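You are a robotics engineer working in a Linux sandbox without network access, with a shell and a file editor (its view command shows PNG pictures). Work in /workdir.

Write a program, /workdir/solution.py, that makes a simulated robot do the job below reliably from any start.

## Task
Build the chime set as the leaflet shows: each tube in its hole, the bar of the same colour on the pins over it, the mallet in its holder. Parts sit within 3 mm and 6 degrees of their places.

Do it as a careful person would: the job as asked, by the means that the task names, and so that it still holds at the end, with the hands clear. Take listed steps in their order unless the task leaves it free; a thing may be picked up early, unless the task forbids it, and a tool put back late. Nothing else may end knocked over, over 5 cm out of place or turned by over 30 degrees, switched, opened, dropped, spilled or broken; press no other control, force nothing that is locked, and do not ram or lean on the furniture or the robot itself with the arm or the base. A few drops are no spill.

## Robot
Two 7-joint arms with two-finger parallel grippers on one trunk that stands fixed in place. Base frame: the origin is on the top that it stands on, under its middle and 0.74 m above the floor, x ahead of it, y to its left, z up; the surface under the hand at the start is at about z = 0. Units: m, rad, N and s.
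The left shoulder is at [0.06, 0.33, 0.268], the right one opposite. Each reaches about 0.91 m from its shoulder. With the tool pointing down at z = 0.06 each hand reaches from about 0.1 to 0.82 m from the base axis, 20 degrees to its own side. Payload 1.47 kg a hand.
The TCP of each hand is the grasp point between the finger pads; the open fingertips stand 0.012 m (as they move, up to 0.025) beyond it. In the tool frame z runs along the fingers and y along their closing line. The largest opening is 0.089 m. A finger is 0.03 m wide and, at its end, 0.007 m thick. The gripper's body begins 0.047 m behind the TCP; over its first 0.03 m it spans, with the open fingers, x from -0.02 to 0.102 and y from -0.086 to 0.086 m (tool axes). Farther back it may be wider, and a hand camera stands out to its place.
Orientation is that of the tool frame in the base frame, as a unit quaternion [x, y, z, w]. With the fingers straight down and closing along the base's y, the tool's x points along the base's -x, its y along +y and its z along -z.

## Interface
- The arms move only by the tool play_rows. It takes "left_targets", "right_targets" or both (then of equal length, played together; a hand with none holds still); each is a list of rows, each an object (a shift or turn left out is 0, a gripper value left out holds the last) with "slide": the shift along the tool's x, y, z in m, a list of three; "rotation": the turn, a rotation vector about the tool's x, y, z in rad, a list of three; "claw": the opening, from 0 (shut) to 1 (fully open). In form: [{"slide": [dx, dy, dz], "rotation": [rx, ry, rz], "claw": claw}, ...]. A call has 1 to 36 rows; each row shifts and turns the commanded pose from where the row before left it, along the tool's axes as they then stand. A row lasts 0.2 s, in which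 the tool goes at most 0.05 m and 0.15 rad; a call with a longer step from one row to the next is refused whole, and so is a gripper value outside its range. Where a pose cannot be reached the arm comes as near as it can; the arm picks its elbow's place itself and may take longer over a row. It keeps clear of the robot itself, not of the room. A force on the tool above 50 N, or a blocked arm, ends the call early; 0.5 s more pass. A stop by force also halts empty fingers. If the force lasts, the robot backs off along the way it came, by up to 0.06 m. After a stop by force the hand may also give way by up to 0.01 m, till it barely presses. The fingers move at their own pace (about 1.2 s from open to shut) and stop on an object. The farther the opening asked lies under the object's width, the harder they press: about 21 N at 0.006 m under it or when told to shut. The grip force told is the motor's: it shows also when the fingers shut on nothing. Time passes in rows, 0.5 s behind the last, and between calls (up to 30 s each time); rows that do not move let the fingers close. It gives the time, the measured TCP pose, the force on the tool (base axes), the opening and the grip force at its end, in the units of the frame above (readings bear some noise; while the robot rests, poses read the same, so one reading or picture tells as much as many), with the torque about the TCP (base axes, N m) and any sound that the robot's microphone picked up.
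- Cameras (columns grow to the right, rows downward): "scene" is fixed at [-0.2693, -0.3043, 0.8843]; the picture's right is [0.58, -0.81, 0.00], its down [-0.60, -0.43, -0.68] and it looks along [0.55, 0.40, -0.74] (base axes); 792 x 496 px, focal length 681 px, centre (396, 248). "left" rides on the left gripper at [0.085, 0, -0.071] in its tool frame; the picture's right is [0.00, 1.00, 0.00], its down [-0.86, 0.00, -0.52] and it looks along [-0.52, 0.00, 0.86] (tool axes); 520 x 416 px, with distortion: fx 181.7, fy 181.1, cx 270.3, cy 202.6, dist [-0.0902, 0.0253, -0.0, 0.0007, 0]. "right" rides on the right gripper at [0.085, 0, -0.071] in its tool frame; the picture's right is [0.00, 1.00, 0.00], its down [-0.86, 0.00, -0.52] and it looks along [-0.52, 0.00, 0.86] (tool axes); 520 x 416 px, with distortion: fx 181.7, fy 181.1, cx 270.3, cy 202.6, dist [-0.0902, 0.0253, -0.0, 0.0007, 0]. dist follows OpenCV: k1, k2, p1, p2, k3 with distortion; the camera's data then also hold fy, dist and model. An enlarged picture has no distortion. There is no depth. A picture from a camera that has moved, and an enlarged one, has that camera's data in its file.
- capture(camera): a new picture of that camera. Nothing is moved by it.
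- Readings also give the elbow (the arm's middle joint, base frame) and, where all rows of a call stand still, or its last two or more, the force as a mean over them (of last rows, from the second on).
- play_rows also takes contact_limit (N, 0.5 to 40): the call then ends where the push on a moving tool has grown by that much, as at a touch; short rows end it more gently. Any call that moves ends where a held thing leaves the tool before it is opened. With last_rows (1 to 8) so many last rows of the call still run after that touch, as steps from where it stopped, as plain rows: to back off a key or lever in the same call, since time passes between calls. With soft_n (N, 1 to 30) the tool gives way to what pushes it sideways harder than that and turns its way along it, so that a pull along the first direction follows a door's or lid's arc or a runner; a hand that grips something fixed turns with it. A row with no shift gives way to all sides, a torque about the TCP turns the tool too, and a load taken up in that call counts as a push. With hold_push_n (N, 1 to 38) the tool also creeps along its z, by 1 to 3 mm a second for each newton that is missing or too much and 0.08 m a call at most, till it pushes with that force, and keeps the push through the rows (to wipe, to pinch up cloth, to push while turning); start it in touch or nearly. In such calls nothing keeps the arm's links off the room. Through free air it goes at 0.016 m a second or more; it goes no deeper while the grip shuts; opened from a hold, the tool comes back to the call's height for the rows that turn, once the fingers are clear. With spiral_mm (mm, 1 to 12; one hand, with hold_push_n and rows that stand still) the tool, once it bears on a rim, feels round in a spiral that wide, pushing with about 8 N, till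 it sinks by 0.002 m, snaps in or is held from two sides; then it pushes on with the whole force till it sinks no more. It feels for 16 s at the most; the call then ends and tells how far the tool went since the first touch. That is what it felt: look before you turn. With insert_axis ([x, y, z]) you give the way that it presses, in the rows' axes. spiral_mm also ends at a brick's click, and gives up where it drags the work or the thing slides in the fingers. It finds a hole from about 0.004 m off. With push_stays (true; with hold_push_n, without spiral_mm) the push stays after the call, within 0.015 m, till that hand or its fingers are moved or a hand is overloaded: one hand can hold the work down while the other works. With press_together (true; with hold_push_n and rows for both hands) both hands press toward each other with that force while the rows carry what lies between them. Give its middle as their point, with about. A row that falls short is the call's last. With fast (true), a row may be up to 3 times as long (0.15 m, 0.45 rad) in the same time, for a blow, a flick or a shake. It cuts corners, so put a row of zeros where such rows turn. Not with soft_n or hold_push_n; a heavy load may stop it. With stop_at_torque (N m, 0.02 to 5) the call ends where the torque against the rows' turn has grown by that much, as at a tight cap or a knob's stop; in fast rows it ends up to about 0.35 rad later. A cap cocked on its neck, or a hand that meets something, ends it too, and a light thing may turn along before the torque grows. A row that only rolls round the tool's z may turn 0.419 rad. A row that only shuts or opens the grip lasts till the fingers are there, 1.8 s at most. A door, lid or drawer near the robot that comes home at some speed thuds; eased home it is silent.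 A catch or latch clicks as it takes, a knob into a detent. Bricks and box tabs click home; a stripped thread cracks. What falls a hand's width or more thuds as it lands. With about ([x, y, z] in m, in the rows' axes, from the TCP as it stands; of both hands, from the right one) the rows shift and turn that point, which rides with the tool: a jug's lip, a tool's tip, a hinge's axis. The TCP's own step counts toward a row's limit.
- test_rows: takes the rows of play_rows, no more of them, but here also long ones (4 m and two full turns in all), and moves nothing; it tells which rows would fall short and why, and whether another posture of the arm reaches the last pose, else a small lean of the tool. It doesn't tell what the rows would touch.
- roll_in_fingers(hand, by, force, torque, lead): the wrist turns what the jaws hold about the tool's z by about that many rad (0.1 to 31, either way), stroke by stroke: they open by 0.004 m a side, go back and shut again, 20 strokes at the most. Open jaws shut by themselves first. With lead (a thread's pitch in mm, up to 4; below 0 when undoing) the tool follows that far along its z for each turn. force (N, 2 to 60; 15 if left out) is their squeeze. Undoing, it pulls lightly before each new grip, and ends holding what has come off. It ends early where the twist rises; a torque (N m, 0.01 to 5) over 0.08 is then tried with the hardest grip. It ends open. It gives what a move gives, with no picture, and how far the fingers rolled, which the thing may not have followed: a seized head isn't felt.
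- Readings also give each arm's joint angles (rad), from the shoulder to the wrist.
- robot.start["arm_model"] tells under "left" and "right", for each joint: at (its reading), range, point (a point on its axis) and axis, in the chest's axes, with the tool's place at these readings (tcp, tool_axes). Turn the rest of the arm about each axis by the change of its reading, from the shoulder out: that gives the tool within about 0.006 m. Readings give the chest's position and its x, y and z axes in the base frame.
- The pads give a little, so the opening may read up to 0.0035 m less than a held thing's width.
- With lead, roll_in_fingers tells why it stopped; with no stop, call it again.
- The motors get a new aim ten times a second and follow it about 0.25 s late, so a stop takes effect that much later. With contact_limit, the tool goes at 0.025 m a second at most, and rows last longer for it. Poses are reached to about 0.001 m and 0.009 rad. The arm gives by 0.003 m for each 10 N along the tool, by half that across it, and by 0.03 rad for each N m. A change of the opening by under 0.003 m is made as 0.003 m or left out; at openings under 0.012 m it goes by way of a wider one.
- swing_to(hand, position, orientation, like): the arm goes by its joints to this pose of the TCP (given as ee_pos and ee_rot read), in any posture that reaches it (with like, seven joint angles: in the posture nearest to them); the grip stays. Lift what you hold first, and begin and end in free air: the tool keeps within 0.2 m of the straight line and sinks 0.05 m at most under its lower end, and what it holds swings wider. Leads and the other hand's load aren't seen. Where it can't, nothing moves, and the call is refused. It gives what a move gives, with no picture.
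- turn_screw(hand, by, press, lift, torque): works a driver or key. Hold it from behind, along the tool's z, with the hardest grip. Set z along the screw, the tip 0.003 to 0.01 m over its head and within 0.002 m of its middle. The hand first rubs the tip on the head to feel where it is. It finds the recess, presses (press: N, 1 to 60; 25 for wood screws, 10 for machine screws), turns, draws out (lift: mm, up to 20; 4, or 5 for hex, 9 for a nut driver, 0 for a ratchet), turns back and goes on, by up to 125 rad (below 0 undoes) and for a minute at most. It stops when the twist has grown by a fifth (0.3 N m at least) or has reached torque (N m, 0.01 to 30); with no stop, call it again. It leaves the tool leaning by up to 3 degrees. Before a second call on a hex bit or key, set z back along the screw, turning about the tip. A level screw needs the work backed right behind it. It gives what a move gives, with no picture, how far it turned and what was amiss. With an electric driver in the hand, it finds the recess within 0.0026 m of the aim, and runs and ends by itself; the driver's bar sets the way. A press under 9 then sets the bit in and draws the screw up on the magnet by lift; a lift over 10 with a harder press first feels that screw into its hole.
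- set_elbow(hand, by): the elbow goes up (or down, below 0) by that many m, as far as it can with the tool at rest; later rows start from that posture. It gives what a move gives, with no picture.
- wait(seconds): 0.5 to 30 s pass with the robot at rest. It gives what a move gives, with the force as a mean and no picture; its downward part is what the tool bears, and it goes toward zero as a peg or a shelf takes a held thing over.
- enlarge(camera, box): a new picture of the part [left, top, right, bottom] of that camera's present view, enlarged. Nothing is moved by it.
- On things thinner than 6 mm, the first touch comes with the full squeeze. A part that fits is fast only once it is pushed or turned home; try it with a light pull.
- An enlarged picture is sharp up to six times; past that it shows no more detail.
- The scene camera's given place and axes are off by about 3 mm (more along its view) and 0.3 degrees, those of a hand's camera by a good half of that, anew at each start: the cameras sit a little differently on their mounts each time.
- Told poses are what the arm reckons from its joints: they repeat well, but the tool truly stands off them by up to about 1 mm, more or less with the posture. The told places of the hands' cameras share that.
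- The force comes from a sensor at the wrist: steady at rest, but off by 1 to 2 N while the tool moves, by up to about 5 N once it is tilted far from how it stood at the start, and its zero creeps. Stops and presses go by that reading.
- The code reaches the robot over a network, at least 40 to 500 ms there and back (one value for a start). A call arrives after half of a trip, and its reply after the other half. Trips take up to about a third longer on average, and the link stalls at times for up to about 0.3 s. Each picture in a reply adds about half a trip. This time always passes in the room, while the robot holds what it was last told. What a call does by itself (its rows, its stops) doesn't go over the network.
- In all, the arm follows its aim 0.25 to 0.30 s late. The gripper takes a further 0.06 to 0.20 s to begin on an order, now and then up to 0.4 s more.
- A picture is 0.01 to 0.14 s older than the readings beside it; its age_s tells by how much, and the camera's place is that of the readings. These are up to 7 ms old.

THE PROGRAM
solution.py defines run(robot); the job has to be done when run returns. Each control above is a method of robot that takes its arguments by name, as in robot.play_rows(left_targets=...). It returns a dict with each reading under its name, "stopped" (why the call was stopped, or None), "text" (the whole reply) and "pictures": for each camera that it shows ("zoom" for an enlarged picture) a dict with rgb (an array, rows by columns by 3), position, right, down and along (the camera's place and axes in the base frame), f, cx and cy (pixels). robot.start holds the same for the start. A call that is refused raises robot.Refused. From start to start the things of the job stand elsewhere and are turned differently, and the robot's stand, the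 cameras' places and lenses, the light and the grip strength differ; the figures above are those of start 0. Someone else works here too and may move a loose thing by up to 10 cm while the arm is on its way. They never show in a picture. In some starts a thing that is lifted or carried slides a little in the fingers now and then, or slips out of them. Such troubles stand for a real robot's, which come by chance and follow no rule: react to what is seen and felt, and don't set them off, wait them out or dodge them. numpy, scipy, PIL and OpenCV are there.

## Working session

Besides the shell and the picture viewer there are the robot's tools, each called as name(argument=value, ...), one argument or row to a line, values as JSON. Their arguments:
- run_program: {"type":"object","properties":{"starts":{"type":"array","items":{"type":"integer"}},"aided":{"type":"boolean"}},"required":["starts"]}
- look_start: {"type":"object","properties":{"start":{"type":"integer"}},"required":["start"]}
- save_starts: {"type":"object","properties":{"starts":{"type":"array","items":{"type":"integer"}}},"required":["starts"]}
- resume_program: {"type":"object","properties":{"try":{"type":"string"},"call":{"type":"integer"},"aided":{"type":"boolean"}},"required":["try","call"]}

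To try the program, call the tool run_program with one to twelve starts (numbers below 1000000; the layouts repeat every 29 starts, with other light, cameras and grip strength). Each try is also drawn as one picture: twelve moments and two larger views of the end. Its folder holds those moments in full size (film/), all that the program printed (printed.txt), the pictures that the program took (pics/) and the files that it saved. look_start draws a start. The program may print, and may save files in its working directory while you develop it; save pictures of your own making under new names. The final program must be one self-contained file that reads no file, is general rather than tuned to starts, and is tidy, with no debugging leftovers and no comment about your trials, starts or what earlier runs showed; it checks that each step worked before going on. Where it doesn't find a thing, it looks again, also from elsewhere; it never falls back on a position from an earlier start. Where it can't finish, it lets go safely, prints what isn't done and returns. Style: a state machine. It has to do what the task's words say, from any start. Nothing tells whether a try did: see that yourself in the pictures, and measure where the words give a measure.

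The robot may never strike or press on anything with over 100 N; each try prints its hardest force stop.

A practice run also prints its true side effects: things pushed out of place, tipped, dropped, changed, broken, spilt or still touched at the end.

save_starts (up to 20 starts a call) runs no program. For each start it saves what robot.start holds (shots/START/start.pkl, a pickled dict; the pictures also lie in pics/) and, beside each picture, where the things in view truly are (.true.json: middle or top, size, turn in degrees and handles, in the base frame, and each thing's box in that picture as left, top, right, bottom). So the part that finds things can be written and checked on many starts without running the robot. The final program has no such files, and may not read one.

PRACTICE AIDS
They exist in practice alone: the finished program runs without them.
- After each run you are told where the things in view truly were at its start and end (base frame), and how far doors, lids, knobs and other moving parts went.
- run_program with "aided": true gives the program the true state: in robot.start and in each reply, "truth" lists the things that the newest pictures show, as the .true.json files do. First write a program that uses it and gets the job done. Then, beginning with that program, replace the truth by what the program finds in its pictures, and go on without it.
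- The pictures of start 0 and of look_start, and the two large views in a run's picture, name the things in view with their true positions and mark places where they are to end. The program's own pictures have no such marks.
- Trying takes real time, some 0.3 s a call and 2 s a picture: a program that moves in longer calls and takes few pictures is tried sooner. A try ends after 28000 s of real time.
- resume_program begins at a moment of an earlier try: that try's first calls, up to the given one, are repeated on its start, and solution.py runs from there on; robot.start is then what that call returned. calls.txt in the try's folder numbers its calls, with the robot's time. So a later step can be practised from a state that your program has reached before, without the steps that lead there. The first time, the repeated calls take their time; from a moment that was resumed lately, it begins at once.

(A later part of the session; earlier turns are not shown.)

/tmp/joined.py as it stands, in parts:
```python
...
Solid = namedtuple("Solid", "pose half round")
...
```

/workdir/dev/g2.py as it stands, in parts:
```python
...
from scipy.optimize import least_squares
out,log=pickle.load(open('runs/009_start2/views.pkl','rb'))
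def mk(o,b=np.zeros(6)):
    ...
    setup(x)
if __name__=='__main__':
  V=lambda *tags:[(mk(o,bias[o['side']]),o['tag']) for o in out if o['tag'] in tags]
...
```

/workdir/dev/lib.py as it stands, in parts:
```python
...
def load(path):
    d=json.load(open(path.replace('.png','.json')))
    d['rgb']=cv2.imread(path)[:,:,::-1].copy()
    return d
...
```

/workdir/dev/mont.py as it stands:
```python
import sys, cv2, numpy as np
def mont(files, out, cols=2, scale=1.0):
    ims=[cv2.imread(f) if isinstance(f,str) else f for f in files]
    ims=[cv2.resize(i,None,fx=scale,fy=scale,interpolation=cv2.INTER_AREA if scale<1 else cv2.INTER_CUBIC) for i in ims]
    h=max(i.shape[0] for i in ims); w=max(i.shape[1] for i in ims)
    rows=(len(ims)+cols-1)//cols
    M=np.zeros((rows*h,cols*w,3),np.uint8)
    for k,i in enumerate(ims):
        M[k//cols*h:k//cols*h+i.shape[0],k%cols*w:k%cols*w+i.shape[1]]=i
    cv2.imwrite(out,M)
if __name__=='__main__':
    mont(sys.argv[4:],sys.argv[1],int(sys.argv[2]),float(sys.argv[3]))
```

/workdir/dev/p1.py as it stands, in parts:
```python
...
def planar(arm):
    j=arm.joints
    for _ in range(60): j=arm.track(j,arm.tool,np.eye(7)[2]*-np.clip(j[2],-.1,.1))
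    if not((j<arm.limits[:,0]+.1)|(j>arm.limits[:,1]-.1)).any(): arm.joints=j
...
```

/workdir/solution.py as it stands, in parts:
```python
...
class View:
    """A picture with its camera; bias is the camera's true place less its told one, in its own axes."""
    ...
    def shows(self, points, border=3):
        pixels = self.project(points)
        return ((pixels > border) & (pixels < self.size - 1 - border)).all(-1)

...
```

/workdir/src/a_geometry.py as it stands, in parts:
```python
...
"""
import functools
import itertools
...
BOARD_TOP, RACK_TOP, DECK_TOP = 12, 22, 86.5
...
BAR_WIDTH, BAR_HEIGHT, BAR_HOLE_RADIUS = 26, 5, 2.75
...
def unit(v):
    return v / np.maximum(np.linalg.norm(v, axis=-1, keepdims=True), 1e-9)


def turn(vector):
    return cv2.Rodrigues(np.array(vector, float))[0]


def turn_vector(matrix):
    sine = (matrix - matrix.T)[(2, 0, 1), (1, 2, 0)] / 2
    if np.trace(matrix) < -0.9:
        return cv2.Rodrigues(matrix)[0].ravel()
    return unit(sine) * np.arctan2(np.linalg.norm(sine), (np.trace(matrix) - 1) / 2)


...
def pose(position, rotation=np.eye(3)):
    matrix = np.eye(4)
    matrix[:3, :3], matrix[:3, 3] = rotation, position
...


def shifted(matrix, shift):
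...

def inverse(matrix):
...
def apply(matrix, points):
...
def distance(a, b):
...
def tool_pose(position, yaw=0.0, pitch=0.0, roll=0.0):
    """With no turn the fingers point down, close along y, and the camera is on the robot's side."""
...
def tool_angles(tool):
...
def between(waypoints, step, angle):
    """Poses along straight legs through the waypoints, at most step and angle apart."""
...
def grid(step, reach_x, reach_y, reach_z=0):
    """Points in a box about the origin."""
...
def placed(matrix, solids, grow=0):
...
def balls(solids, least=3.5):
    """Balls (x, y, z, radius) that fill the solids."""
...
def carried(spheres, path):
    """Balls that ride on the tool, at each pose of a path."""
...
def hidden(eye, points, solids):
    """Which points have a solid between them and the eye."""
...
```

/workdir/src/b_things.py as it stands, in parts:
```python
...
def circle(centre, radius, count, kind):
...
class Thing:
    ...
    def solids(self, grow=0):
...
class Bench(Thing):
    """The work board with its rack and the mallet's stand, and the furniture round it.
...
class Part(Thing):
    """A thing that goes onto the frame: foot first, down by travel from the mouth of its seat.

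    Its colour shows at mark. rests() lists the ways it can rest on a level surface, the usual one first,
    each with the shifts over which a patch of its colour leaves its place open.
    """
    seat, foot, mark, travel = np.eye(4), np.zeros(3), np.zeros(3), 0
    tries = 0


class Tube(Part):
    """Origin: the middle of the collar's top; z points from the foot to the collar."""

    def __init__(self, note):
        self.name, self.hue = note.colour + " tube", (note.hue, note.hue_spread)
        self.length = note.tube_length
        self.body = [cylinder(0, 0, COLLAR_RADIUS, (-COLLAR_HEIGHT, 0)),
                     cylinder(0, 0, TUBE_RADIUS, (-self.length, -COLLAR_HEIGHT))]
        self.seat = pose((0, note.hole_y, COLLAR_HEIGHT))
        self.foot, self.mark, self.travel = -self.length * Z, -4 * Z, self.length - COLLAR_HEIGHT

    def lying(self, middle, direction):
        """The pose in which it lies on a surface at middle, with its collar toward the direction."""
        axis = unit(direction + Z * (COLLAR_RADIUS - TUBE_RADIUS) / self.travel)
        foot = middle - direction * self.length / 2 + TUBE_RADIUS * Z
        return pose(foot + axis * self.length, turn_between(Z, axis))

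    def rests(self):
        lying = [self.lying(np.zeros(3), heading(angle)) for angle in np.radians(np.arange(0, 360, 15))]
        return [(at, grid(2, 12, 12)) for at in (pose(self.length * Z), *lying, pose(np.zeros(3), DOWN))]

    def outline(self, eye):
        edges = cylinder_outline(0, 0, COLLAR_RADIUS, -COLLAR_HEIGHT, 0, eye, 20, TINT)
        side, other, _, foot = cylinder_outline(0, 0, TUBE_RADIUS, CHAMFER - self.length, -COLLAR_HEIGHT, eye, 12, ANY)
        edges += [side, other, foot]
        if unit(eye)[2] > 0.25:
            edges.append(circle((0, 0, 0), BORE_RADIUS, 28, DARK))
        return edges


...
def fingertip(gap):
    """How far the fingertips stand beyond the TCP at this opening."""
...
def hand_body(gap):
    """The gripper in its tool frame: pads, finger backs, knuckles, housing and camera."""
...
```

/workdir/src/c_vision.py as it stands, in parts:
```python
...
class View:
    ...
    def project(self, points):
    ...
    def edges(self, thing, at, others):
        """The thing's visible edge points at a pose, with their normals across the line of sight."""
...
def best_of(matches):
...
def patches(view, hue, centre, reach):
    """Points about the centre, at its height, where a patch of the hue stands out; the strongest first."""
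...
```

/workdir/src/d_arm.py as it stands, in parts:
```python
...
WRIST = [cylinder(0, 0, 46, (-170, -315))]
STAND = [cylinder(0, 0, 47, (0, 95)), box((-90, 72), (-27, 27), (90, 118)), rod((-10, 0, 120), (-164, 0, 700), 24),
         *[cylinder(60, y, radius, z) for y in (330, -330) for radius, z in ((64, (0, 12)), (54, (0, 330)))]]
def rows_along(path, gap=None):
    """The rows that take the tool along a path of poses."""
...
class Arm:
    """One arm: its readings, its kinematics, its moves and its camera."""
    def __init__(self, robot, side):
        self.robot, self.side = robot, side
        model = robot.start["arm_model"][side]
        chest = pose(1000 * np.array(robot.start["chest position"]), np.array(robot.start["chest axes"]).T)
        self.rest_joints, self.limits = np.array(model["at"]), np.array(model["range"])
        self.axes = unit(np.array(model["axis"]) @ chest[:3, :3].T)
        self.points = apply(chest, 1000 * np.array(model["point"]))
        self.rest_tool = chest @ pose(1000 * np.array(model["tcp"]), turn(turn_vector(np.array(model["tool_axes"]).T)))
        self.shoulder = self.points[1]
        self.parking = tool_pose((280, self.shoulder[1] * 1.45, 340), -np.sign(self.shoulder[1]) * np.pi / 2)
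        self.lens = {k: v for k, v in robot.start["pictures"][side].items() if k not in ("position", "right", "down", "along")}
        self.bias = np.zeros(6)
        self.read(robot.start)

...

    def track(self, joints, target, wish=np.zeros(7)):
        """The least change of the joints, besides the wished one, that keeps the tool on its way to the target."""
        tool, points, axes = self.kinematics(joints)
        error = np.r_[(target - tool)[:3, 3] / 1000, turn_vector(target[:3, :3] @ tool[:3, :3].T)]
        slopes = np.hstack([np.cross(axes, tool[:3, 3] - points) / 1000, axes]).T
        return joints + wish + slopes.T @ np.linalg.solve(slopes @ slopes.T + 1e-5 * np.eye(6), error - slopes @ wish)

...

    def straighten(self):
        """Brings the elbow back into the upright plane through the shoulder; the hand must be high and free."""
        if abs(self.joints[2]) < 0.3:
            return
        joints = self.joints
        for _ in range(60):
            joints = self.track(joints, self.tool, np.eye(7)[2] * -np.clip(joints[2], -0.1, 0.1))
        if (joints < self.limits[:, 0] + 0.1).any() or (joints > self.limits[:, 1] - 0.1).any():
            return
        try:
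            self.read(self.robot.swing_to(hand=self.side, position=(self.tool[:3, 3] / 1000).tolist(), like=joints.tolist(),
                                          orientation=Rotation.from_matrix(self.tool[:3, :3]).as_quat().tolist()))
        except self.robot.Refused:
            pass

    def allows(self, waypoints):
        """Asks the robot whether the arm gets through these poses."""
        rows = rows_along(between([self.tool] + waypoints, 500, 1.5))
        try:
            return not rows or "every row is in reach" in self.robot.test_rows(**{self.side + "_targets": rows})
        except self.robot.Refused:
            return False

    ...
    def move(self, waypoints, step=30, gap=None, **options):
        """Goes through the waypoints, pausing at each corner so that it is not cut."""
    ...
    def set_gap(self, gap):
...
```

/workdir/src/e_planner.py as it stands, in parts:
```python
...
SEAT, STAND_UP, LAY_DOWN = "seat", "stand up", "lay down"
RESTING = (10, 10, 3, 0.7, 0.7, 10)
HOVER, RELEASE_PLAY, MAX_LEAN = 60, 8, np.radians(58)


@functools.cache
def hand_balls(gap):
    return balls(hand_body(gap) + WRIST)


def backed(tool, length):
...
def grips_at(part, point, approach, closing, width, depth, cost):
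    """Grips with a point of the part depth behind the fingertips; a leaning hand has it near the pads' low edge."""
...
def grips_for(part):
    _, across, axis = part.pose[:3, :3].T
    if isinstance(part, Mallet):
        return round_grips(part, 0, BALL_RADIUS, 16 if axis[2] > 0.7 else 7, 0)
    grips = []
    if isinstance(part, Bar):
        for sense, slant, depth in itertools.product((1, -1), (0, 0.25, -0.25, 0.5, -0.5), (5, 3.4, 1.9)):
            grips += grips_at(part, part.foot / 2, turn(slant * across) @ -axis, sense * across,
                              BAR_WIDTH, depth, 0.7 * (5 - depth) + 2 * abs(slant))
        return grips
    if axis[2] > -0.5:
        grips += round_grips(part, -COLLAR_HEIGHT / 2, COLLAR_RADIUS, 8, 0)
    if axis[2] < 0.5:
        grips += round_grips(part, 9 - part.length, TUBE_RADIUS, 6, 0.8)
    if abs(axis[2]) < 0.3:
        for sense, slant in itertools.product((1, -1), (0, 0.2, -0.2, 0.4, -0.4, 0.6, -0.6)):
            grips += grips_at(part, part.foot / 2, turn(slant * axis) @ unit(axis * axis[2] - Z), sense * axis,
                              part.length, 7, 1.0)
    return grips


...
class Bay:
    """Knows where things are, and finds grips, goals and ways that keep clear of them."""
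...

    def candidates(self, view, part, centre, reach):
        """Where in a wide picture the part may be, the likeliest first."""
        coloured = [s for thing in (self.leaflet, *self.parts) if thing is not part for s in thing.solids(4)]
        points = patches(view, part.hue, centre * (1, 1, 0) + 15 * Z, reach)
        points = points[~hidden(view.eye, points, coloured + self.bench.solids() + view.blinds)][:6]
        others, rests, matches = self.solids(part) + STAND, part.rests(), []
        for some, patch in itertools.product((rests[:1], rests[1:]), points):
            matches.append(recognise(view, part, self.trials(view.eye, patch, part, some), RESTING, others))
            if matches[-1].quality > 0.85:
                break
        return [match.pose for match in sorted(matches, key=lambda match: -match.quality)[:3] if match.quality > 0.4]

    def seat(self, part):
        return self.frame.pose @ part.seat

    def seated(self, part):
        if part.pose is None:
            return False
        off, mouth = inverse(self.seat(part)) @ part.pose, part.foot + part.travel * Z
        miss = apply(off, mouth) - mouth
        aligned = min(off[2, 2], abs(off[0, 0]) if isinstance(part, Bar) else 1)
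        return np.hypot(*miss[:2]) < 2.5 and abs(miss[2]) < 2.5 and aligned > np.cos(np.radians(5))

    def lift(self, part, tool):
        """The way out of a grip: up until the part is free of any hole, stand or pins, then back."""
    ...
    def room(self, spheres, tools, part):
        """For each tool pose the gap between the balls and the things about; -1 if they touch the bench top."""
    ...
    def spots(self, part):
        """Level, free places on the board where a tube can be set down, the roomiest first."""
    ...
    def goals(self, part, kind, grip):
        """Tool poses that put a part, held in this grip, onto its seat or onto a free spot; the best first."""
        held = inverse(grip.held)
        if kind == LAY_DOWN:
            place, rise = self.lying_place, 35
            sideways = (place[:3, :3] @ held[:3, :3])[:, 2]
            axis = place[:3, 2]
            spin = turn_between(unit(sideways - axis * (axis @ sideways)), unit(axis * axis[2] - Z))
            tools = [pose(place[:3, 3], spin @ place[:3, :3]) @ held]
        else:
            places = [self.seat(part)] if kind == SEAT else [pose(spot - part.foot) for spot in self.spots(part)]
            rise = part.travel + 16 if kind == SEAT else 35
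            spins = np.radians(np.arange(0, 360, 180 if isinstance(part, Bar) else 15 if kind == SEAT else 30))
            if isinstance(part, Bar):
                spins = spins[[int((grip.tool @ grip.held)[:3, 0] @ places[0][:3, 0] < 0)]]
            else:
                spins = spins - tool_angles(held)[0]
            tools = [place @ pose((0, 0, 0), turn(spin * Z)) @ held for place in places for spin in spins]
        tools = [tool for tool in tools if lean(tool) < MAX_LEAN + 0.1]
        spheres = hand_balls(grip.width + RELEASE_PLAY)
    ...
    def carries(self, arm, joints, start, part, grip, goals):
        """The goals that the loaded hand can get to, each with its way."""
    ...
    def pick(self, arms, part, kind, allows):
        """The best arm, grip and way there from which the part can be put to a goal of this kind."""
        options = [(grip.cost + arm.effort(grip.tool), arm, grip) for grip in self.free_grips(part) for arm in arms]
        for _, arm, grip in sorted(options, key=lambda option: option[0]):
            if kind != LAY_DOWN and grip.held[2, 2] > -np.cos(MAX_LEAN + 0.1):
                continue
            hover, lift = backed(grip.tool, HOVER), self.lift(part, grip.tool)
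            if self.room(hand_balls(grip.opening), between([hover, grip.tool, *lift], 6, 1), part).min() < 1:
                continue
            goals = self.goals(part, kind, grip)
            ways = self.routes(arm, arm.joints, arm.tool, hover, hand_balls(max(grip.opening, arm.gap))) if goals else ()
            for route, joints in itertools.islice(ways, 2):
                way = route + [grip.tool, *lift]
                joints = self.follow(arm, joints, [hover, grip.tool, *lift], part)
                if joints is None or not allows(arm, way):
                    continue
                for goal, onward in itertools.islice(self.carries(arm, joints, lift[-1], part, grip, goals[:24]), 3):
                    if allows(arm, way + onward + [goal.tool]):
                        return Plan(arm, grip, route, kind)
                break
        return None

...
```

```bash
cd /workdir && python3 - <<'E'
p='src/e_planner.py'; s=open(p).read()
a=s.index('    def candidates(self'); b=s.index('    def seat(self')
s=s[:a]+'''    def identify(self, view, part, patch):
        """The best fit of the part at rest where a patch of its colour shows."""
        others, rests, matches = self.solids(part) + STAND, part.rests(), []
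        for some in (rests[:1], rests[1:]):
            matches.append(recognise(view, part, self.trials(view.eye, patch, part, some), RESTING, others))
            if matches[-1].quality > SURE:
                break
        return best_of(matches)

    def candidates(self, view, part, centre, reach):
        """Patches in a wide picture that may be the part, each with its pose; the likeliest first."""
        coloured = [s for thing in (self.leaflet, *self.parts) if thing is not part for s in thing.solids(4)]
        points = patches(view, part.hue, centre * (1, 1, 0) + 15 * Z, reach)
        found = []
        for patch in points[~hidden(view.eye, points, coloured + self.bench.solids() + view.blinds)][:6]:
            found.append((self.identify(view, part, patch), patch))
            if found[-1][0].quality > SURE:
                break
        found.sort(key=lambda entry: -entry[0].quality)
        return [(patch, match.pose) for match, patch in found[:3] if match.quality > 0.4]

'''+s[b:]
s=s.replace('''RESTING = (10, 10, 3, 0.7, 0.7, 10)
HOVER, RELEASE_PLAY, MAX_LEAN = 60, 8, np.radians(58)''','''RESTING, LOOSE = (10, 10, 3, 0.7, 0.7, 10), (10,) * 6
FOUND, SURE = 0.6, 0.8
HOVER, HEADROOM, RELEASE_PLAY, MAX_LEAN = 60, 16, 8, np.radians(58)''')
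s=s.replace('''    def seated(self, part):
''','''    def seated(self, part, proud=0):
''').replace('abs(miss[2]) < 2.5 and','-2.5 < miss[2] < 2.5 + proud and')
s=s.replace('rise = part.travel + 16 if kind == SEAT else 35','rise = HEADROOM + (part.travel if kind == SEAT else 0)').replace('place, rise = self.lying_place, 35','place, rise = self.lying_place, HEADROOM')
s=s.replace('''        for sense, slant, depth in itertools.product((1, -1), (0, 0.25, -0.25, 0.5, -0.5), (5, 3.4, 1.9)):
            grips += grips_at(part, part.foot / 2, turn(slant * across) @ -axis, sense * across,
                              BAR_WIDTH, depth, 0.7 * (5 - depth) + 2 * abs(slant))
        return grips
''','''        for sense, slant, roll, depth in itertools.product(
                (1, -1), (0, 0.25, -0.25, 0.5, -0.5), (0, 0.2, -0.2, 0.3, -0.3), (5, 3.4, 1.9)):
            leaning = turn(roll * along) @ turn(slant * across)
            grips += grips_at(part, part.foot / 2, leaning @ -axis, sense * leaning @ across,
                              BAR_WIDTH, depth, 0.7 * (5 - depth) + 2 * abs(slant) + 4 * abs(roll))
        return grips
''').replace('_, across, axis = part.pose','along, across, axis = part.pose')
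s=s.replace('''@functools.cache
def hand_balls(gap):
    return balls(hand_body(gap) + WRIST)
''','''@functools.cache
def hand_balls(gap):
    return balls(hand_body(gap) + WRIST)
''').replace('hand_balls(max(grip.opening, arm.gap))','hand_balls(max(grip.opening, round(arm.gap)))')
open(p,'w').write(s)

p='src/d_arm.py'; s=open(p).read()
a=s.index('    def straighten(self'); b=s.index('    def allows(self')
s=s[:a]+'''    def raise_elbow(self):
        if abs(self.joints[2]) > 0.3:
            with contextlib.suppress(self.robot.Refused):
                self.read(self.robot.set_elbow(hand=self.side, by=0.3))

'''+s[b:]
s=s.replace('''    def track(self, joints, target, wish=np.zeros(7)):
        """The least change of the joints, besides the wished one, that keeps the tool on its way to the target."""''','''    def track(self, joints, target):
        """The joints after the least change that takes the tool to a nearby target."""''')
s=s.replace('return joints + wish + slopes.T @ np.linalg.solve(slopes @ slopes.T + 1e-5 * np.eye(6), error - slopes @ wish)','return joints + slopes.T @ np.linalg.solve(slopes @ slopes.T + 1e-5 * np.eye(6), error)')
s=s.replace('''        self.axes = unit(''','''        self.limits[3, 1] += 0.3  # the robot gets round this limit by swinging the elbow aside
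        self.axes = unit(''')
open(p,'w').write(s)
p='src/a_geometry.py'; s=open(p).read()
s=s.replace('import functools','import contextlib\nimport functools')
open(p,'w').write(s)
E
cat > src/f_job.py <<'E'
# ---------------------------------------------------------------- the job

# Places to look from: the arm, the tool's place in the bench's axes, and its yaw in degrees.
LOOKOUTS = (("right", (-10, -230, 330), 180), ("left", (-10, 270, 330), 180), ("right", (-10, -20, 330), 180),
            ("right", (-10, -380, 330), 180), ("left", (-10, 130, 300), 90), ("right", (-10, -170, 300), -90),
            ("right", (0, -150, 300), 90), ("left", (-10, 400, 300), 135))
STILL = (1.5, 1.5, 0.5, 0.05, 0.05, 0.2)
MOST_TRIES, MOST_ENTRIES = 10, 6


def surroundings(thing, at, margin):
    """Points that span the thing at a pose, with a margin."""
    spheres = balls(placed(at, thing.body), 6)
    return (spheres[:, None, :3] + grid(1, 1, 1, 1) * (spheres[:, 3:, None] + margin)).reshape(-1, 3)


def strayed(part, a, b):
    """The most by which an end of the part differs between two poses."""
    ends = np.array([X, -X]) * part.length / 2 if isinstance(part, Bar) else np.array([np.zeros(3), part.foot])
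    return np.linalg.norm(apply(a, ends) - apply(b, ends), axis=1).max()


class Job:
    """The state machine: each state is a method that returns the next state."""

    def __init__(self, robot):
        self.robot, self.bay = robot, Bay()
        self.arms = {side: Arm(robot, side) for side in ("left", "right")}
        self.arm = self.part = self.plan = self.grip = self.goal = None
        self.entries = self.checks = 0

    def run(self):
        state = self.find_frame
        while state:
            state = state()

    # ------------------------------------------------------------ moving and looking

    def travel(self, arm, goal):
        """Takes an empty hand to a pose by a free way."""
        if distance(arm.tool, goal) < 5 and np.allclose(arm.tool[:3, :3], goal[:3, :3], atol=0.05):
            return True
        routes = self.bay.routes(arm, arm.joints, arm.tool, goal, hand_balls(round(arm.gap)))
        for route, _ in itertools.islice(routes, 6):
            if arm.allows(route):
                return not arm.move(route)
        return False

    def make_way(self, arm):
        """Parks the other arm."""
        for other in self.arms.values():
            if other is not arm:
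                self.travel(other, other.parking)

    def allows(self, arm, waypoints):
        self.make_way(arm)
        return arm.allows(waypoints)

    def visit(self, arm, place, yaw):
        """Takes a hand to a place given in the bench's axes."""
        self.make_way(arm)
        return self.travel(arm, self.bay.bench.pose @ tool_pose(place, np.radians(yaw)))

    def locate(self, arm, part, guess):
        """Looks closely for a part near a guess, and notes its pose if it is there."""
        view = arm.look(surroundings(part, guess, 20))
        if view is None:
            return False
        others = self.bay.solids(part) + STAND
        match = recognise(view, part, [(guess, grid(2, 16, 16))], RESTING, others)
        if match.quality < SURE:
            loose = recognise(view, part, [(guess, grid(3, 12, 12, 12))], LOOSE, others)
            match = loose if loose.quality > match.quality + 0.1 else match
        if match.quality > FOUND:
            part.pose = match.pose
        return match.quality > FOUND

    def scan(self, arm, parts):
        """Looks for missing parts from where the hand is: first in a wide picture, then closely."""
        bay, centre = self.bay, arm.tool[:3, 3] * (1, 1, 0)
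        wide = arm.look(centre + grid(250, 250, 250))
        for part in parts:
            if part is bay.mallet and self.locate(arm, part, bay.bench.pose @ pose(Bench.stand + part.length * Z)):
                continue
            for patch, guess in bay.candidates(wide, part, centre, 300):
                match = bay.identify(arm.look(surroundings(part, guess, 20)) or wide, part, patch)
                if match.quality > FOUND:
                    part.pose = match.pose
                    break

    def search(self, parts, near):
        """Goes from lookout to lookout, the nearest first, until the parts are found."""
        near = apply(inverse(self.bay.bench.pose), near)
        for part in parts:
            part.pose = None
        for side, place, yaw in sorted(LOOKOUTS, key=lambda lookout: abs(lookout[1][1] - near[1]) + 2 * abs(180 - abs(lookout[2]))):
            missing = [part for part in parts if part.pose is None]
            if missing and self.visit(self.arms[side], place, yaw):
                self.scan(self.arms[side], missing)

    def calibrate(self, arm):
        """Looks at the level frame with the hand turned three ways, which gives its pose and the camera's bias."""
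        frame, sign = self.bay.frame, np.sign(arm.shoulder[1])
        slopes, values = [np.diag([0.02, 0.02, 1, 0.05, 0.05, 0.05, 50, 50, 50])], [np.zeros(9)]
        for yaw in (90, 135, 180):
            if not self.visit(arm, (0, 0, 200), sign * yaw):
                continue
            view = arm.look(apply(frame.pose, grid(75, 75, 75)))
            match = recognise(view, frame, [(frame.pose, grid(2, 16, 16))], (10, 10, 10, 2, 2, 2), [])
            if match.quality > FOUND:
                centre = match.pose[:3, 3]
                slopes += [np.hstack([np.diag([1, 1, 0]), -view.axes, np.cross(np.eye(3), centre - view.eye) @ view.axes]),
                           200 * np.hstack([np.diag([0, 0, 1]), np.zeros((3, 3)), -view.axes])]
                values += [centre - frame.pose[:3, 3], 200 * turn_vector(match.pose[:3, :3] @ frame.pose[:3, :3].T)]
        change = np.linalg.lstsq(np.vstack(slopes), np.concatenate(values), rcond=None)[0]
        frame.pose = pose(frame.pose[:3, 3] + change[:3] * (1, 1, 0), turn(change[2] * Z) @ frame.pose[:3, :3])
        arm.bias = arm.bias + change[3:]
        return len(values) >= 5

    def holds(self):
        return -5 < self.arm.gap - self.grip.width < 4

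    def inspect(self, with_frame):
        """Measures how the part sits in the hand and, in the same picture, where the frame is."""
        arm, part, bay = self.arm, self.part, self.bay
        guess, axes = arm.tool @ self.grip.held, arm.tool[:3, :3]
        points = surroundings(part, guess, 8)
        if with_frame:
            points = np.vstack([points, apply(bay.seat(part), part.foot + part.travel * Z) + grid(25, 25, 25)])
        view, others = arm.look(points), bay.solids(part)
        spread = (4, 1, 4, 5 if isinstance(part, Mallet) or abs(axes[2, 1]) > 0.1 else 1.5, 6, 1.5)
        match = recognise(view, part, [(guess, grid(1, 4, 1, 4) @ axes.T)], spread, others, axes)
        if match.quality < SURE:
            pinch = apply(arm.tool, (0, 0, fingertip(arm.gap) - 8))
            swings = [pose(pinch, turn(angle * axes[:, 1])) @ pose(-pinch) for angle in np.radians(np.arange(-40, 41, 4))]
            slid = recognise(view, part, [(swing @ guess, grid(2, 20, 0, 20) @ axes.T) for swing in swings], spread, others, axes)
            match = slid if slid.quality > match.quality + 0.1 else match
        if match.quality < 0.5:
            return False
        part.pose = match.pose
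        self.grip = self.grip._replace(held=inverse(arm.tool) @ part.pose)
        if with_frame:
            match = fit(view, bay.frame, bay.frame.pose, STILL, 2.5, [s for p in bay.parts for s in p.solids(1)])
            if match.quality > FOUND:
                bay.frame.pose = match.pose
        return True

    # ------------------------------------------------------------ states

    def find_frame(self):
        """Draws the hands back from the wall and looks for the frame and the leaflet behind it."""
        bay, left = self.bay, self.arms["left"]
        for arm in self.arms.values():
            arm.move([tool_pose((280, arm.tool[1, 3], 360))], gap=44)
        places = [(pose(cell + (280, 120, DECK_TOP)), grid(3, 45, 45)) for cell in grid(90, 90, 180)]
        for y in (left.tool[1, 3], 200, -50):
            lookout = tool_pose((280, y, 360))
            if not left.allows([lookout]) or left.move([lookout]):
                continue
            views = [arm.look(grid(500, 500, 500) + 500 * X) for arm in self.arms.values()]
            views.append(View(self.robot.capture(camera="scene")["pictures"]["scene"]))
            for view in views:
                match = recognise(view, bay.frame, places, (10, 10, 1, 0.1, 0.1, 3), [])
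                if match.quality > SURE and match.seen > 100:
                    level = turn(turn_vector(match.pose[:3, :3])[2] * Z)
                    bay.bench.pose = pose(match.pose[:3, 3] * (1, 1, 0), level)
                    bay.frame.pose = shifted(bay.bench.pose, DECK_TOP * Z)
                    behind = bay.bench.pose @ Bench.leaflet
                    trials = [(behind @ pose((0, 0, 0), turn(angle * Z)), grid(3, 15, 90)) for angle in (-0.04, 0, 0.04)]
                    match = best_of(recognise(view, bay.leaflet, trials, (5, 10, 1, 0.3, 0.3, 1), bay.frame.solids(8))
                                    for view in views)
                    bay.leaflet.pose = match.pose if match.quality > 0.5 else behind
                    return self.survey
        print("The frame was not found; nothing was built.")
        return None

    def survey(self):
        bay = self.bay
        for side, parts, y in (("left", bay.bars, 270), ("right", [bay.mallet, *bay.tubes], -230)):
            self.calibrate(self.arms[side])
            bay.bench.pose = shifted(bay.frame.pose, -DECK_TOP * Z)
            self.search(parts, apply(bay.bench.pose, y * Y))
        return self.choose

    def choose(self):
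        """Takes up the next part of the leaflet's present step for which there is a way."""
        bay = self.bay
        tubes = [tube for tube in bay.tubes if not bay.seated(tube)]
        bars = [bar for bar, tube in zip(bay.bars, bay.tubes) if not bay.seated(bar) and tube not in tubes]
        for step in (tubes, bars, [] if bay.seated(bay.mallet) else [bay.mallet]):
            step = [part for part in step if part.tries < MOST_TRIES]
            known = [part for part in step if part.pose is not None]
            for part in sorted(known, key=lambda part: (part.pose[2, 2] < 0.9, distance(part.pose, bay.frame.pose))):
                self.plan = bay.plan(list(self.arms.values()), part, self.allows)
                if self.plan:
                    self.arm, self.part, self.grip = self.plan.arm, part, self.plan.grip
                    part.tries += 1
                    return self.approach
            if step:
                for part in step:
                    part.tries += 3
                self.search(step, (known or [bay.frame])[0].pose[:3, 3])
                return self.choose
        return self.check

    def approach(self):
        """Goes to just above the part and looks at it again."""
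        arm, part, planned = self.arm, self.part, self.part.pose
        if arm.move(self.plan.route, gap=self.grip.opening):
            return self.recover
        if not self.locate(arm, part, planned):
            return self.recover
        tool = part.pose @ inverse(self.grip.held)
        way = between([backed(tool, HOVER), tool], 6, 1)
        if strayed(part, planned, part.pose) > 8 or self.bay.room(hand_balls(self.grip.opening), way, part).min() < 0.3:
            return self.choose
        self.grip = self.grip._replace(tool=tool)
        return self.grasp

    def grasp(self):
        arm, tool = self.arm, self.grip.tool
        for back in (35, 4, 0):
            if arm.move([backed(tool, back)], step=5, contact_limit=6):
                arm.move([backed(arm.tool, 40)], step=10)
                return self.recover
        arm.set_gap(0)
        if not self.holds():
            arm.set_gap(self.grip.opening)
            arm.move([backed(tool, HOVER)], step=15)
            return self.recover
        arm.move(self.bay.lift(self.part, tool), step=10)
        self.entries = 0
        return self.carry if self.holds() else self.recover

    def carry(self):
        """Takes the part to above its goal."""
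        arm, part, bay = self.arm, self.part, self.bay
        grip = self.grip._replace(tool=arm.tool)
        part.pose = arm.tool @ grip.held
        for goal, route in itertools.islice(bay.carries(arm, arm.joints, arm.tool, part, grip,
                                                        bay.goals(part, self.plan.kind, grip)), 6):
            if arm.allows(route + [goal.tool]):
                self.goal = goal
                arm.move(route)
                return self.align if self.holds() else self.recover
        return self.put_aside

    def align(self):
        """Corrects the goal for the way the part sits in the hand."""
        arm, part, bay, goal = self.arm, self.part, self.bay, self.goal
        self.entries += 1
        if self.entries > MOST_ENTRIES:
            return self.put_aside
        seating, held = goal.kind == SEAT, self.grip.held
        target = inverse(bay.frame.pose) @ goal.tool @ held
        arm.move([shifted(goal.tool, goal.rise * Z + seating * part.sidestep * Y)], step=15)
        if not self.holds():
            return self.recover
        if not self.inspect(seating):
            return self.align
        if strayed(part, held, self.grip.held) > 5:
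            return self.carry
        self.goal = goal._replace(tool=bay.frame.pose @ target @ inverse(self.grip.held))
        return self.lower

    def lower(self):
        """Closes in on the mouth by the arm's readings, then feels the part down to its goal."""
        arm, part, (kind, tool, rise, _) = self.arm, self.part, self.goal
        mouth = rise - HEADROOM
        arm.move([shifted(tool, rise * Z)], step=10)
        stopped = any(arm.move([shifted(tool, (mouth + height) * Z)], step=3, contact_limit=6) for height in (9, 6, 4, 2))
        if not stopped:
            heights = [*np.arange(mouth + 1, mouth - 5, -1), *np.arange(mouth - 6, 3, -4)] if mouth else []
            heights += [3, 2, 1, 0, -1] if mouth else [1, 0, -1, -2]
            arm.play(rows_along([shifted(tool, height * Z) for height in [mouth + 2, *heights]]), contact_limit=7)
        if not self.holds():
            return self.recover
        above = arm.tool[2, 3] - tool[2, 3]
        if above < 4 and (kind != SEAT or not self.inspect(False) or self.bay.seated(part, part.travel - mouth + 2)):
            return self.release
        arm.move([shifted(arm.tool, (rise - above) * Z)], step=8)
        return self.align

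    def release(self):
        """Lets go, draws back and looks where the part has come to rest."""
        arm, part = self.arm, self.part
        guess = self.goal.tool @ self.grip.held
        if self.goal.kind == SEAT:
            guess[2, 3] = self.bay.seat(part)[2, 3]
        arm.set_gap(self.grip.width + RELEASE_PLAY)
        arm.move([backed(arm.tool, 20), backed(arm.tool, HOVER)], step=12)
        arm.raise_elbow()
        return self.choose if self.locate(arm, part, guess) else self.recover

    def put_aside(self):
        """Sets a part that cannot be seated in this grip down on a free spot of the board."""
        arm, part, bay = self.arm, self.part, self.bay
        loaded = np.vstack([hand_balls(self.grip.width), balls(placed(self.grip.held, part.body), 5)])
        spheres = carried(loaded, [arm.tool])[0]
        lowest = (spheres[:, 2] - spheres[:, 3]).min()
        centre = apply(arm.tool @ self.grip.held, part.foot / 2)
        for spot in bay.spots(part):
            above = shifted(arm.tool, spot - centre * (1, 1, 0) + (20 - lowest) * Z)
            route, _ = next(bay.routes(arm, arm.joints, arm.tool, above, loaded, part), (None, None))
            if route and arm.allows(route):
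                arm.move(route)
                break
        arm.move([shifted(arm.tool, -40 * Z)], step=2, contact_limit=4)
        arm.set_gap(self.grip.width + RELEASE_PLAY)
        arm.move([backed(arm.tool, HOVER)], step=12)
        return self.recover

    def recover(self):
        """The part is not where it was thought to be: gets clear, and looks for it and the loose parts like it."""
        arm, bay = self.arm, self.bay
        near = arm.tool[:3, 3]
        self.part.pose = None
        if arm.gap < 20:
            arm.set_gap(30)
        self.search([self.part], near)
        return self.choose

    def check(self):
        """Looks the finished set over once more, and takes up again whatever is out of place."""
        bay, arm = self.bay, self.arm or self.arms["right"]
        self.checks += 1
        if self.checks < 3 and self.visit(arm, (-10, -50, 310), 180):
            for part in (*bay.bars, bay.mallet):
                if bay.seated(part) and not (self.locate(arm, part, part.pose) and bay.seated(part)):
                    self.part = part
                    return self.recover
        return self.finish

    def finish(self):
        for arm in self.arms.values():
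            self.travel(arm, arm.parking)
        undone = [part.name for part in self.bay.parts if not self.bay.seated(part)]
        print("Not in place: " + ", ".join(undone) + "." if undone else "The chime set is built.")


def run(robot):
    Job(robot).run()
E
python3 - <<'E'
p='/workdir/src/b_things.py'; s=open(p).read()
s=s.replace('''    tries = 0
''','''    sidestep = -22  # how far beside its seat it is held so that the seat shows in the picture
    tries = 0
''')
s=s.replace('''    """Origin: the middle of the collar's top; z points from the foot to the collar."""
''','''    """Origin: the middle of the collar's top; z points from the foot to the collar."""
    sidestep = 0
''')
open(p,'w').write(s)
E
cat > dev/debug.py <<'E'


# ---- development only
import time as _time, pickle as _pickle
np.set_printoptions(precision=1, suppress=True, linewidth=200)
_LOG = open('log.txt', 'w'); _VIEWS = []; _T0 = _time.time(); _NOW = [0.0]
def _log(*a): print(f'[{_time.time()-_T0:5.0f} {_NOW[0]:5.0f}]', *a, file=_LOG, flush=True)
def _ang(t): return np.degrees(tool_angles(t)).round().astype(int)
def _pp(t): return 'None' if t is None else f'{t[:3,3]} z{t[:3,2]*57.3}' + (f' yaw{np.degrees(np.arctan2(t[1,0],t[0,0])):.1f}')
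_read = Arm.read
def read(self, reply):
    _NOW[0] = reply['time_s']; return _read(self, reply)
Arm.read = read
_play = Arm.play
def play(self, rows, **o):
    s = _play(self, rows, **o)
    _log(f'    play {self.side} n{len(rows)} {o or ""} -> {self.tool[:3,3]} {np.degrees(tool_angles(self.tool))} gap{self.gap:.1f} F{self.force} q{self.joints}', s or ''); return s
Arm.play = play
_allows = Arm.allows
def allows(self, w):
    r = _allows(self, w)
    if not r:
        try: t = self.robot.test_rows(**{self.side + "_targets": rows_along(between([self.tool] + w, 500, 1.5))})['text'][:300]
        except self.robot.Refused as e: t = str(e)[:200]
        _log('    NOT ALLOWED', self.side, w[-1][:3, 3], _ang(w[-1]), t.replace('\n', ' '))
    return r
Arm.allows = allows
_raise = Arm.raise_elbow
def raise_elbow(self):
    q, t = self.joints, self.tool; _raise(self)
    if q is not self.joints: _log('    elbow', q, '->', self.joints, (self.tool - t)[:3, 3])
Arm.raise_elbow = raise_elbow
_look = Arm.look
def look(self, *a, **k):
    v = _look(self, *a, **k)
    if v is not None:
        v.number = len(_VIEWS); v.fits = []
        _VIEWS.append(dict(png=cv2.imencode('.png', np.clip(v.rgb + .5, 0, 255).astype(np.uint8))[1], fits=v.fits, tool=self.tool, gap=self.gap,
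                           **{k: getattr(v, k) for k in ('eye', 'axes', 'focal', 'centre', 'distortion', 'size')}))
    return v
Arm.look = look
def _note(view, thing, m, start, spread, others):
    if hasattr(view, 'fits') and m.pose is not None: view.fits.append((thing.name, m.pose, m.quality, start, tuple(spread), [tuple(s) for s in others]))
    _log(f'    fit v{getattr(view,"number","-")} {thing.name} q{m.quality:.2f} n{m.seen} {_pp(m.pose)}', '' if m.pose is None or start is None else f'd{(m.pose-start)[:3,3]}')
_recognise, _fit, _depth = recognise, fit, [0]
def recognise(view, thing, trials, spread, others, *a):
    _depth[0] += 1; m = _recognise(view, thing, trials, spread, others, *a); _depth[0] -= 1
    if m.quality > 0.45 or len(trials) == 1 and spread != RESTING: _note(view, thing, m, trials[0][0] if len(trials) == 1 else None, spread, others)
    return m
def fit(view, thing, start, spread, reach, others, *a):
    m = _fit(view, thing, start, spread, reach, others, *a)
    if not _depth[0]: _note(view, thing, m, start, spread, others)
    return m
_travel = Job.travel
def travel(self, arm, goal):
    r = _travel(self, arm, goal)
    if not r: _log('  NO TRAVEL', arm.side, arm.tool[:3, 3], _ang(arm.tool), arm.joints, '->', goal[:3, 3], _ang(goal))
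    return r
Job.travel = travel
_plan = Bay.plan
def plan(self, arms, part, allows):
    t = _time.time(); p = _plan(self, arms, part, allows)
    if p: _log(f'  plan {part.name} {p.arm.side} {p.kind} at{p.grip.tool[:3,3]} {_ang(p.grip.tool)} w{p.grip.width:.0f}/{p.grip.opening:.0f} c{p.grip.cost:.1f} {_time.time()-t:.1f}s')
    else: _log(f'  NO PLAN {part.name} {_pp(part.pose)} {_time.time()-t:.1f}s')
    return p
Bay.plan = plan
def _run(self):
    state = self.find_frame; states = []
    try:
        while state:
            _log(state.__name__.upper(), self.part.name if self.part else '')
            if state.__name__ == 'lower': _log('  goal', self.goal.kind, self.goal.tool[:3, 3], np.degrees(tool_angles(self.goal.tool)), 'rise', self.goal.rise, 'held', _pp(self.grip.held))
            if state.__name__ == 'choose':
                states.append(dict(poses={t.name: t.pose for t in (self.bay.bench, self.bay.frame, self.bay.leaflet, *self.bay.parts)}, arms={s: (a.tool, a.joints, a.gap, a.bias) for s, a in self.arms.items()}))
            state = state()
    finally:
        _log('bias', [(a.bias[:3], a.bias[3:] * 57.3) for a in self.arms.values()], 'frame', _pp(self.bay.frame.pose))
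        _pickle.dump((_VIEWS, states), open('views.pkl', 'wb'))
Job.run = _run
E
cat > mk.sh <<'E'
#!/bin/sh
cd /workdir
if [ "$1" = clean ]; then cat src/[a-y]_*.py > solution.py; else cat src/[a-y]_*.py dev/debug.py > solution.py; fi
python3 -m py_compile solution.py && rm -rf __pycache__ && wc -l solution.py
E
chmod +x mk.sh; ./mk.sh
sed -i 's/^    j=arm.joints$/    return/' dev/p1.py; python3 dev/p1.py 2 1
```

```text
1431 solution.py
start 2
  red tube     right seat     at[ 149. -100.   98.] [-105    0    0] w30/42 gap10.0 c0.0 -> [235. 229. 114.] [180   0   0] h219 q[ 0.4 -0.9  1.   2.9  0.8  1.  -0.7] 0.6s
  orange tube  right seat     at[285. -70.  89.] [-105    0    0] w30/42 gap9.2 c0.0 -> [235. 184. 116.] [0 0 0] h210 q[ 0.1 -0.2  0.8  2.7  0.3  0.7 -0.7] 0.8s
  yellow tube  left  seat     at[ 120. -230.   69.] [105   0   0] w30/42 gap10.0 c0.0 -> [235. 139. 116.] [180   0   0] h202 q[-0.8 -0.9  2.   1.8  0.9  1.1 -0.4] 1.8s
  green tube   right seat     at[238. -55.  71.] [-120    0    0] w30/42 gap10.0 c0.0 -> [235.  94. 116.] [180   0   0] h187 q[ 0.1 -0.3  0.9  2.7  0.4  0.6 -0.3] 0.4s
  blue tube    left  lay down at[100. -32.  32.] [173  -5   0] w25/37 gap9.2 c1.0 -> [ 165. -113.   44.] [-90  -5   0] h70 q[-0.2 -1.4  1.6  2.5  1.5  1.5  0.4] 1.0s
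  blue tube    left  stand up at[ 165. -145.   44.] [ 90 -25   0] w30/42 gap10.0 c0.9 -> [ 149. -126.   54.] [180  60   0] h80 q[ 0.8  0.8  0.8  1.7 -0.6  1.4  0.2] 1.0s
  blue tube    right seat     at[ 165. -126.   65.] [-120    0    0] w30/42 gap10.0 c0.0 -> [235.  49. 116.] [180   0   0] h186 q[ 0.6 -0.6  0.6  3.   0.6  0.7 -0.3] 0.5s
  red bar      left  seat     at[235. 407.  45.] [180   0   0] w26/38 gap2.7 c1.3 -> [235. 229. 127.] [180   0   0] h155 q[ 0.5 -1.9 -1.5  3.1 -1.5  1.9  0.5] 0.1s
  FAIL orange bar [235. 319.  27.]
  yellow bar   left  seat     at[235. 499.  46.] [  0   0 -11] w26/38 gap6.0 c3.5 -> [235. 143. 128.] [  0   0 -11] h156 q[ 0.3 -0.9 -1.4  2.8 -0.9  1.   3. ] 6.7s
  green bar    left  seat     at[235. 363.  45.] [180   0   0] w26/38 gap2.7 c1.3 -> [235.  94. 127.] [180   0   0] h155 q[ 0.6 -1.4 -1.3  3.2 -1.3  1.4  0.6] 0.2s
  blue bar     left  seat     at[232. 451.  45.] [  0 -14   0] w26/38 gap10.0 c1.0 -> [232.  49. 127.] [  0 -14   0] h155 q[-0.3 -1.  -1.2  3.2 -1.2  0.7  2.9] 2.5s
  mallet       right seat     at[ 290. -220.  186.] [-150    0    0] w24/36 gap10.0 c0.0 -> [285. -10. 231.] [180   0   0] h281 q[ 0.2 -0.8  0.2  2.8  0.2  1.1 -0.2] 0.2s
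start 1
  red tube     right seat     at[ 170. -120.   98.] [-120    0    0] w30/42 gap10.0 c0.0 -> [235. 229. 114.] [180   0   0] h219 q[ 0.7 -0.7  0.5  3.   0.4  0.8 -0.3] 0.6s
  orange tube  right seat     at[285. -70.  89.] [-135    0    0] w30/42 gap10.0 c0.0 -> [235. 184. 116.] [180   0   0] h210 q[ 0.4 -0.2  0.5  2.7  0.1  0.6 -0. ] 0.6s
  yellow tube  right seat     at[ 152. -236.   81.] [-135  -15    0] w30/42 gap10.0 c0.5 -> [237. 139. 116.] [180 -15   0] h202 q[ 0.7 -0.9  0.1  3.1  0.1  1.2 -0.1] 0.8s
  green tube   right seat     at[ 324. -126.   71.] [-105    0    0] w30/42 gap10.0 c0.0 -> [235.  94. 116.] [180   0   0] h192 q[ 0.8 -0.2 -0.2  2.7 -0.1  0.6 -0.6] 0.5s
  blue tube    right seat     at[ 233. -121.   65.] [-135    0    0] w30/42 gap10.0 c0.0 -> [235.  49. 116.] [180   0   0] h186 q[ 1.  -0.4 -0.1  2.9 -0.1  0.6  0.2] 0.5s
  red bar      left  seat     at[235. 407.  45.] [180   0   0] w26/38 gap2.7 c1.3 -> [235. 229. 127.] [180   0   0] h155 q[-0.3 -0.7 -0.2  3.2 -0.2  0.6 -0.3] 0.2s
  FAIL orange bar [235. 319.  27.]
  yellow bar   left  seat     at[235. 495.  45.] [180   0   0] w26/38 gap2.7 c1.3 -> [235. 139. 127.] [180   0   0] h155 q[-0.1 -0.6 -0.9  3.  -0.8  0.6 -0.2] 0.2s
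  green bar    left  seat     at[235. 363.  45.] [180   0   0] w26/38 gap2.7 c1.3 -> [235.  94. 127.] [180   0   0] h155 q[ 0.2 -0.9 -0.7  3.2 -0.8  0.8  0.2] 0.2s
  blue bar     left  seat     at[235. 451.  45.] [180   0   0] w26/38 gap10.0 c0.0 -> [235.  49. 127.] [180   0   0] h155 q[ 0.4 -1.5 -1.4  3.  -1.4  1.5  0.3] 0.2s
  mallet       right seat     at[ 290. -220.  186.] [-150    0    0] w24/36 gap10.0 c0.0 -> [285. -10. 231.] [180   0   0] h281 q[ 0.9 -0.8 -0.4  2.8 -0.3  1.2  0.2] 0.2s
```

```bash
cd /workdir && cat > dev/vw.py <<'E'
from lib import *
import pickle
def rundir(n): return sorted(glob.glob(f'/workdir/runs/{int(n):03d}_*'))[0]
def loadrun(n): return pickle.load(open(rundir(n)+'/views.pkl','rb'))
def mkview(o):
    v=View.__new__(View); v.__dict__.update({k:o[k] for k in('eye','axes','focal','centre','distortion','size')})
    v.rgb=cv2.imdecode(o['png'],1).astype(np.float32); v.layers={}; v.blinds=placed(o['tool'],hand_body(o['gap']),1); return v
_b=Bay(); THINGS={t.name:t for t in(_b.frame,_b.leaflet,*_b.parts)}
def mkbay(state):
    bay=Bay()
    for t in(bay.bench,bay.frame,bay.leaflet,*bay.parts): t.pose=state['poses'][t.name]
    return bay
if __name__=='__main__':
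    V,S=loadrun(sys.argv[1]); ims=[]
    for k in map(int,sys.argv[2:]):
        o=V[k]; v=mkview(o); best={}
        for f in o['fits']:
            if f[0] not in best or f[2]>best[f[0]][2]: best[f[0]]=f
        im=np.clip(v.rgb,0,255).astype(np.uint8)[:,:,::-1].copy()
        for name,at,q,st,sp,others in best.values():
            P,N,K=v.edges(THINGS[name],at,[Solid(*s) for s in others])
            for p,kk in zip(v.project(P),K): cv2.circle(im,tuple(np.round(p*16).astype(int).tolist()),16,[(255,255,0),(0,255,0),(255,0,0),(255,0,255)][kk],-1,cv2.LINE_AA,4)
        cv2.putText(im,f'{k} '+' '.join(f'{f[0]}:{f[2]:.2f}' for f in best.values()),(4,14),0,.45,(255,255,255),1,cv2.LINE_AA); ims.append(im)
    n=len(ims); mont(ims,'/workdir/view/m1.png',min(n,3 if n!=4 else 2) if n<10 else 4,1 if n<=4 else .8 if n<10 else .62)
E
```

```text
(no output)
```

run_program(
  starts=[0],
)

```text
start 0: the program ran to its end; ended at 2734 s after 5233 calls; force stops 0; side effects: none; picture: runs/010_start0/film.png
truly, at the start (base frame, m): resonator tube middle [0.208, -0.071, 0.05], turned 141.0 degrees; chime bar middle [0.285, 0.457, 0.025], turned -90.0 degrees; resonator tube middle [0.352, -0.027, 0.045], turned -29.0 degrees; chime bar middle [0.285, 0.369, 0.025], turned -90.0 degrees; resonator tube middle [0.279, -0.126, 0.041], turned -46.0 degrees; chime bar middle [0.285, 0.545, 0.025], turned -90.0 degrees; resonator tube middle [0.168, -0.013, 0.024], turned -28.0 degrees; chime bar middle [0.285, 0.413, 0.025], turned -90.0 degrees; resonator tube middle [0.419, -0.12, 0.014], turned 78.0 degrees; chime bar middle [0.285, 0.501, 0.025], turned -90.0 degrees; chime mallet middle [0.34, -0.17, 0.101], turned -90.0 degrees; sliding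 door middle [0.54, 0.169, 0.301], slid to 0.97 (shut 0.0, open 0.97); chime set leaflet middle [0.456, 0.18, 0.149], turned -90.0 degrees; chime frame middle [0.285, 0.177, 0.064], turned -90.0 degrees; chime work board middle [0.285, 0.18, 0.026], turned -90.0 degrees
truly, at the end (base frame, m): resonator tube middle [0.285, 0.278, 0.061], turned 73.0 degrees; chime bar middle [0.285, 0.457, 0.025], turned -90.0 degrees; resonator tube middle [0.285, 0.233, 0.065], turned -88.0 degrees; chime bar middle [0.285, 0.369, 0.025], turned -90.0 degrees; resonator tube middle [0.286, 0.189, 0.069], turned -62.0 degrees; chime bar middle [0.285, 0.545, 0.025], turned -90.0 degrees; resonator tube middle [0.284, 0.142, 0.074], turned 48.0 degrees; chime bar middle [0.285, 0.344, 0.022], turned 90.0 degrees; resonator tube middle [0.214, -0.076, 0.026], turned 0.0 degrees; chime bar middle [0.285, 0.501, 0.025], turned -90.0 degrees; chime mallet middle [0.333, 0.039, 0.146], turned -90.0 degrees; chime frame middle [0.285, 0.177, 0.064], turned -90.0 degrees; chime work board middle [0.285, 0.18, 0.026], turned -90.0 degrees; chime set leaflet middle [0.456, 0.18, 0.149], turned -90.0 degrees; sliding door middle [0.54, 0.169, 0.301], slid to 0.97 (shut 0.0, open 0.97)
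truly, parts that move: sliding door slides from 0 (shut) to 970 (open) mm: 970 at the start, 970 to 970 on the way, 970 at the end
Not in place: orange tube, blue tube, red bar, orange bar, yellow bar, green bar, blue bar, mallet.
```

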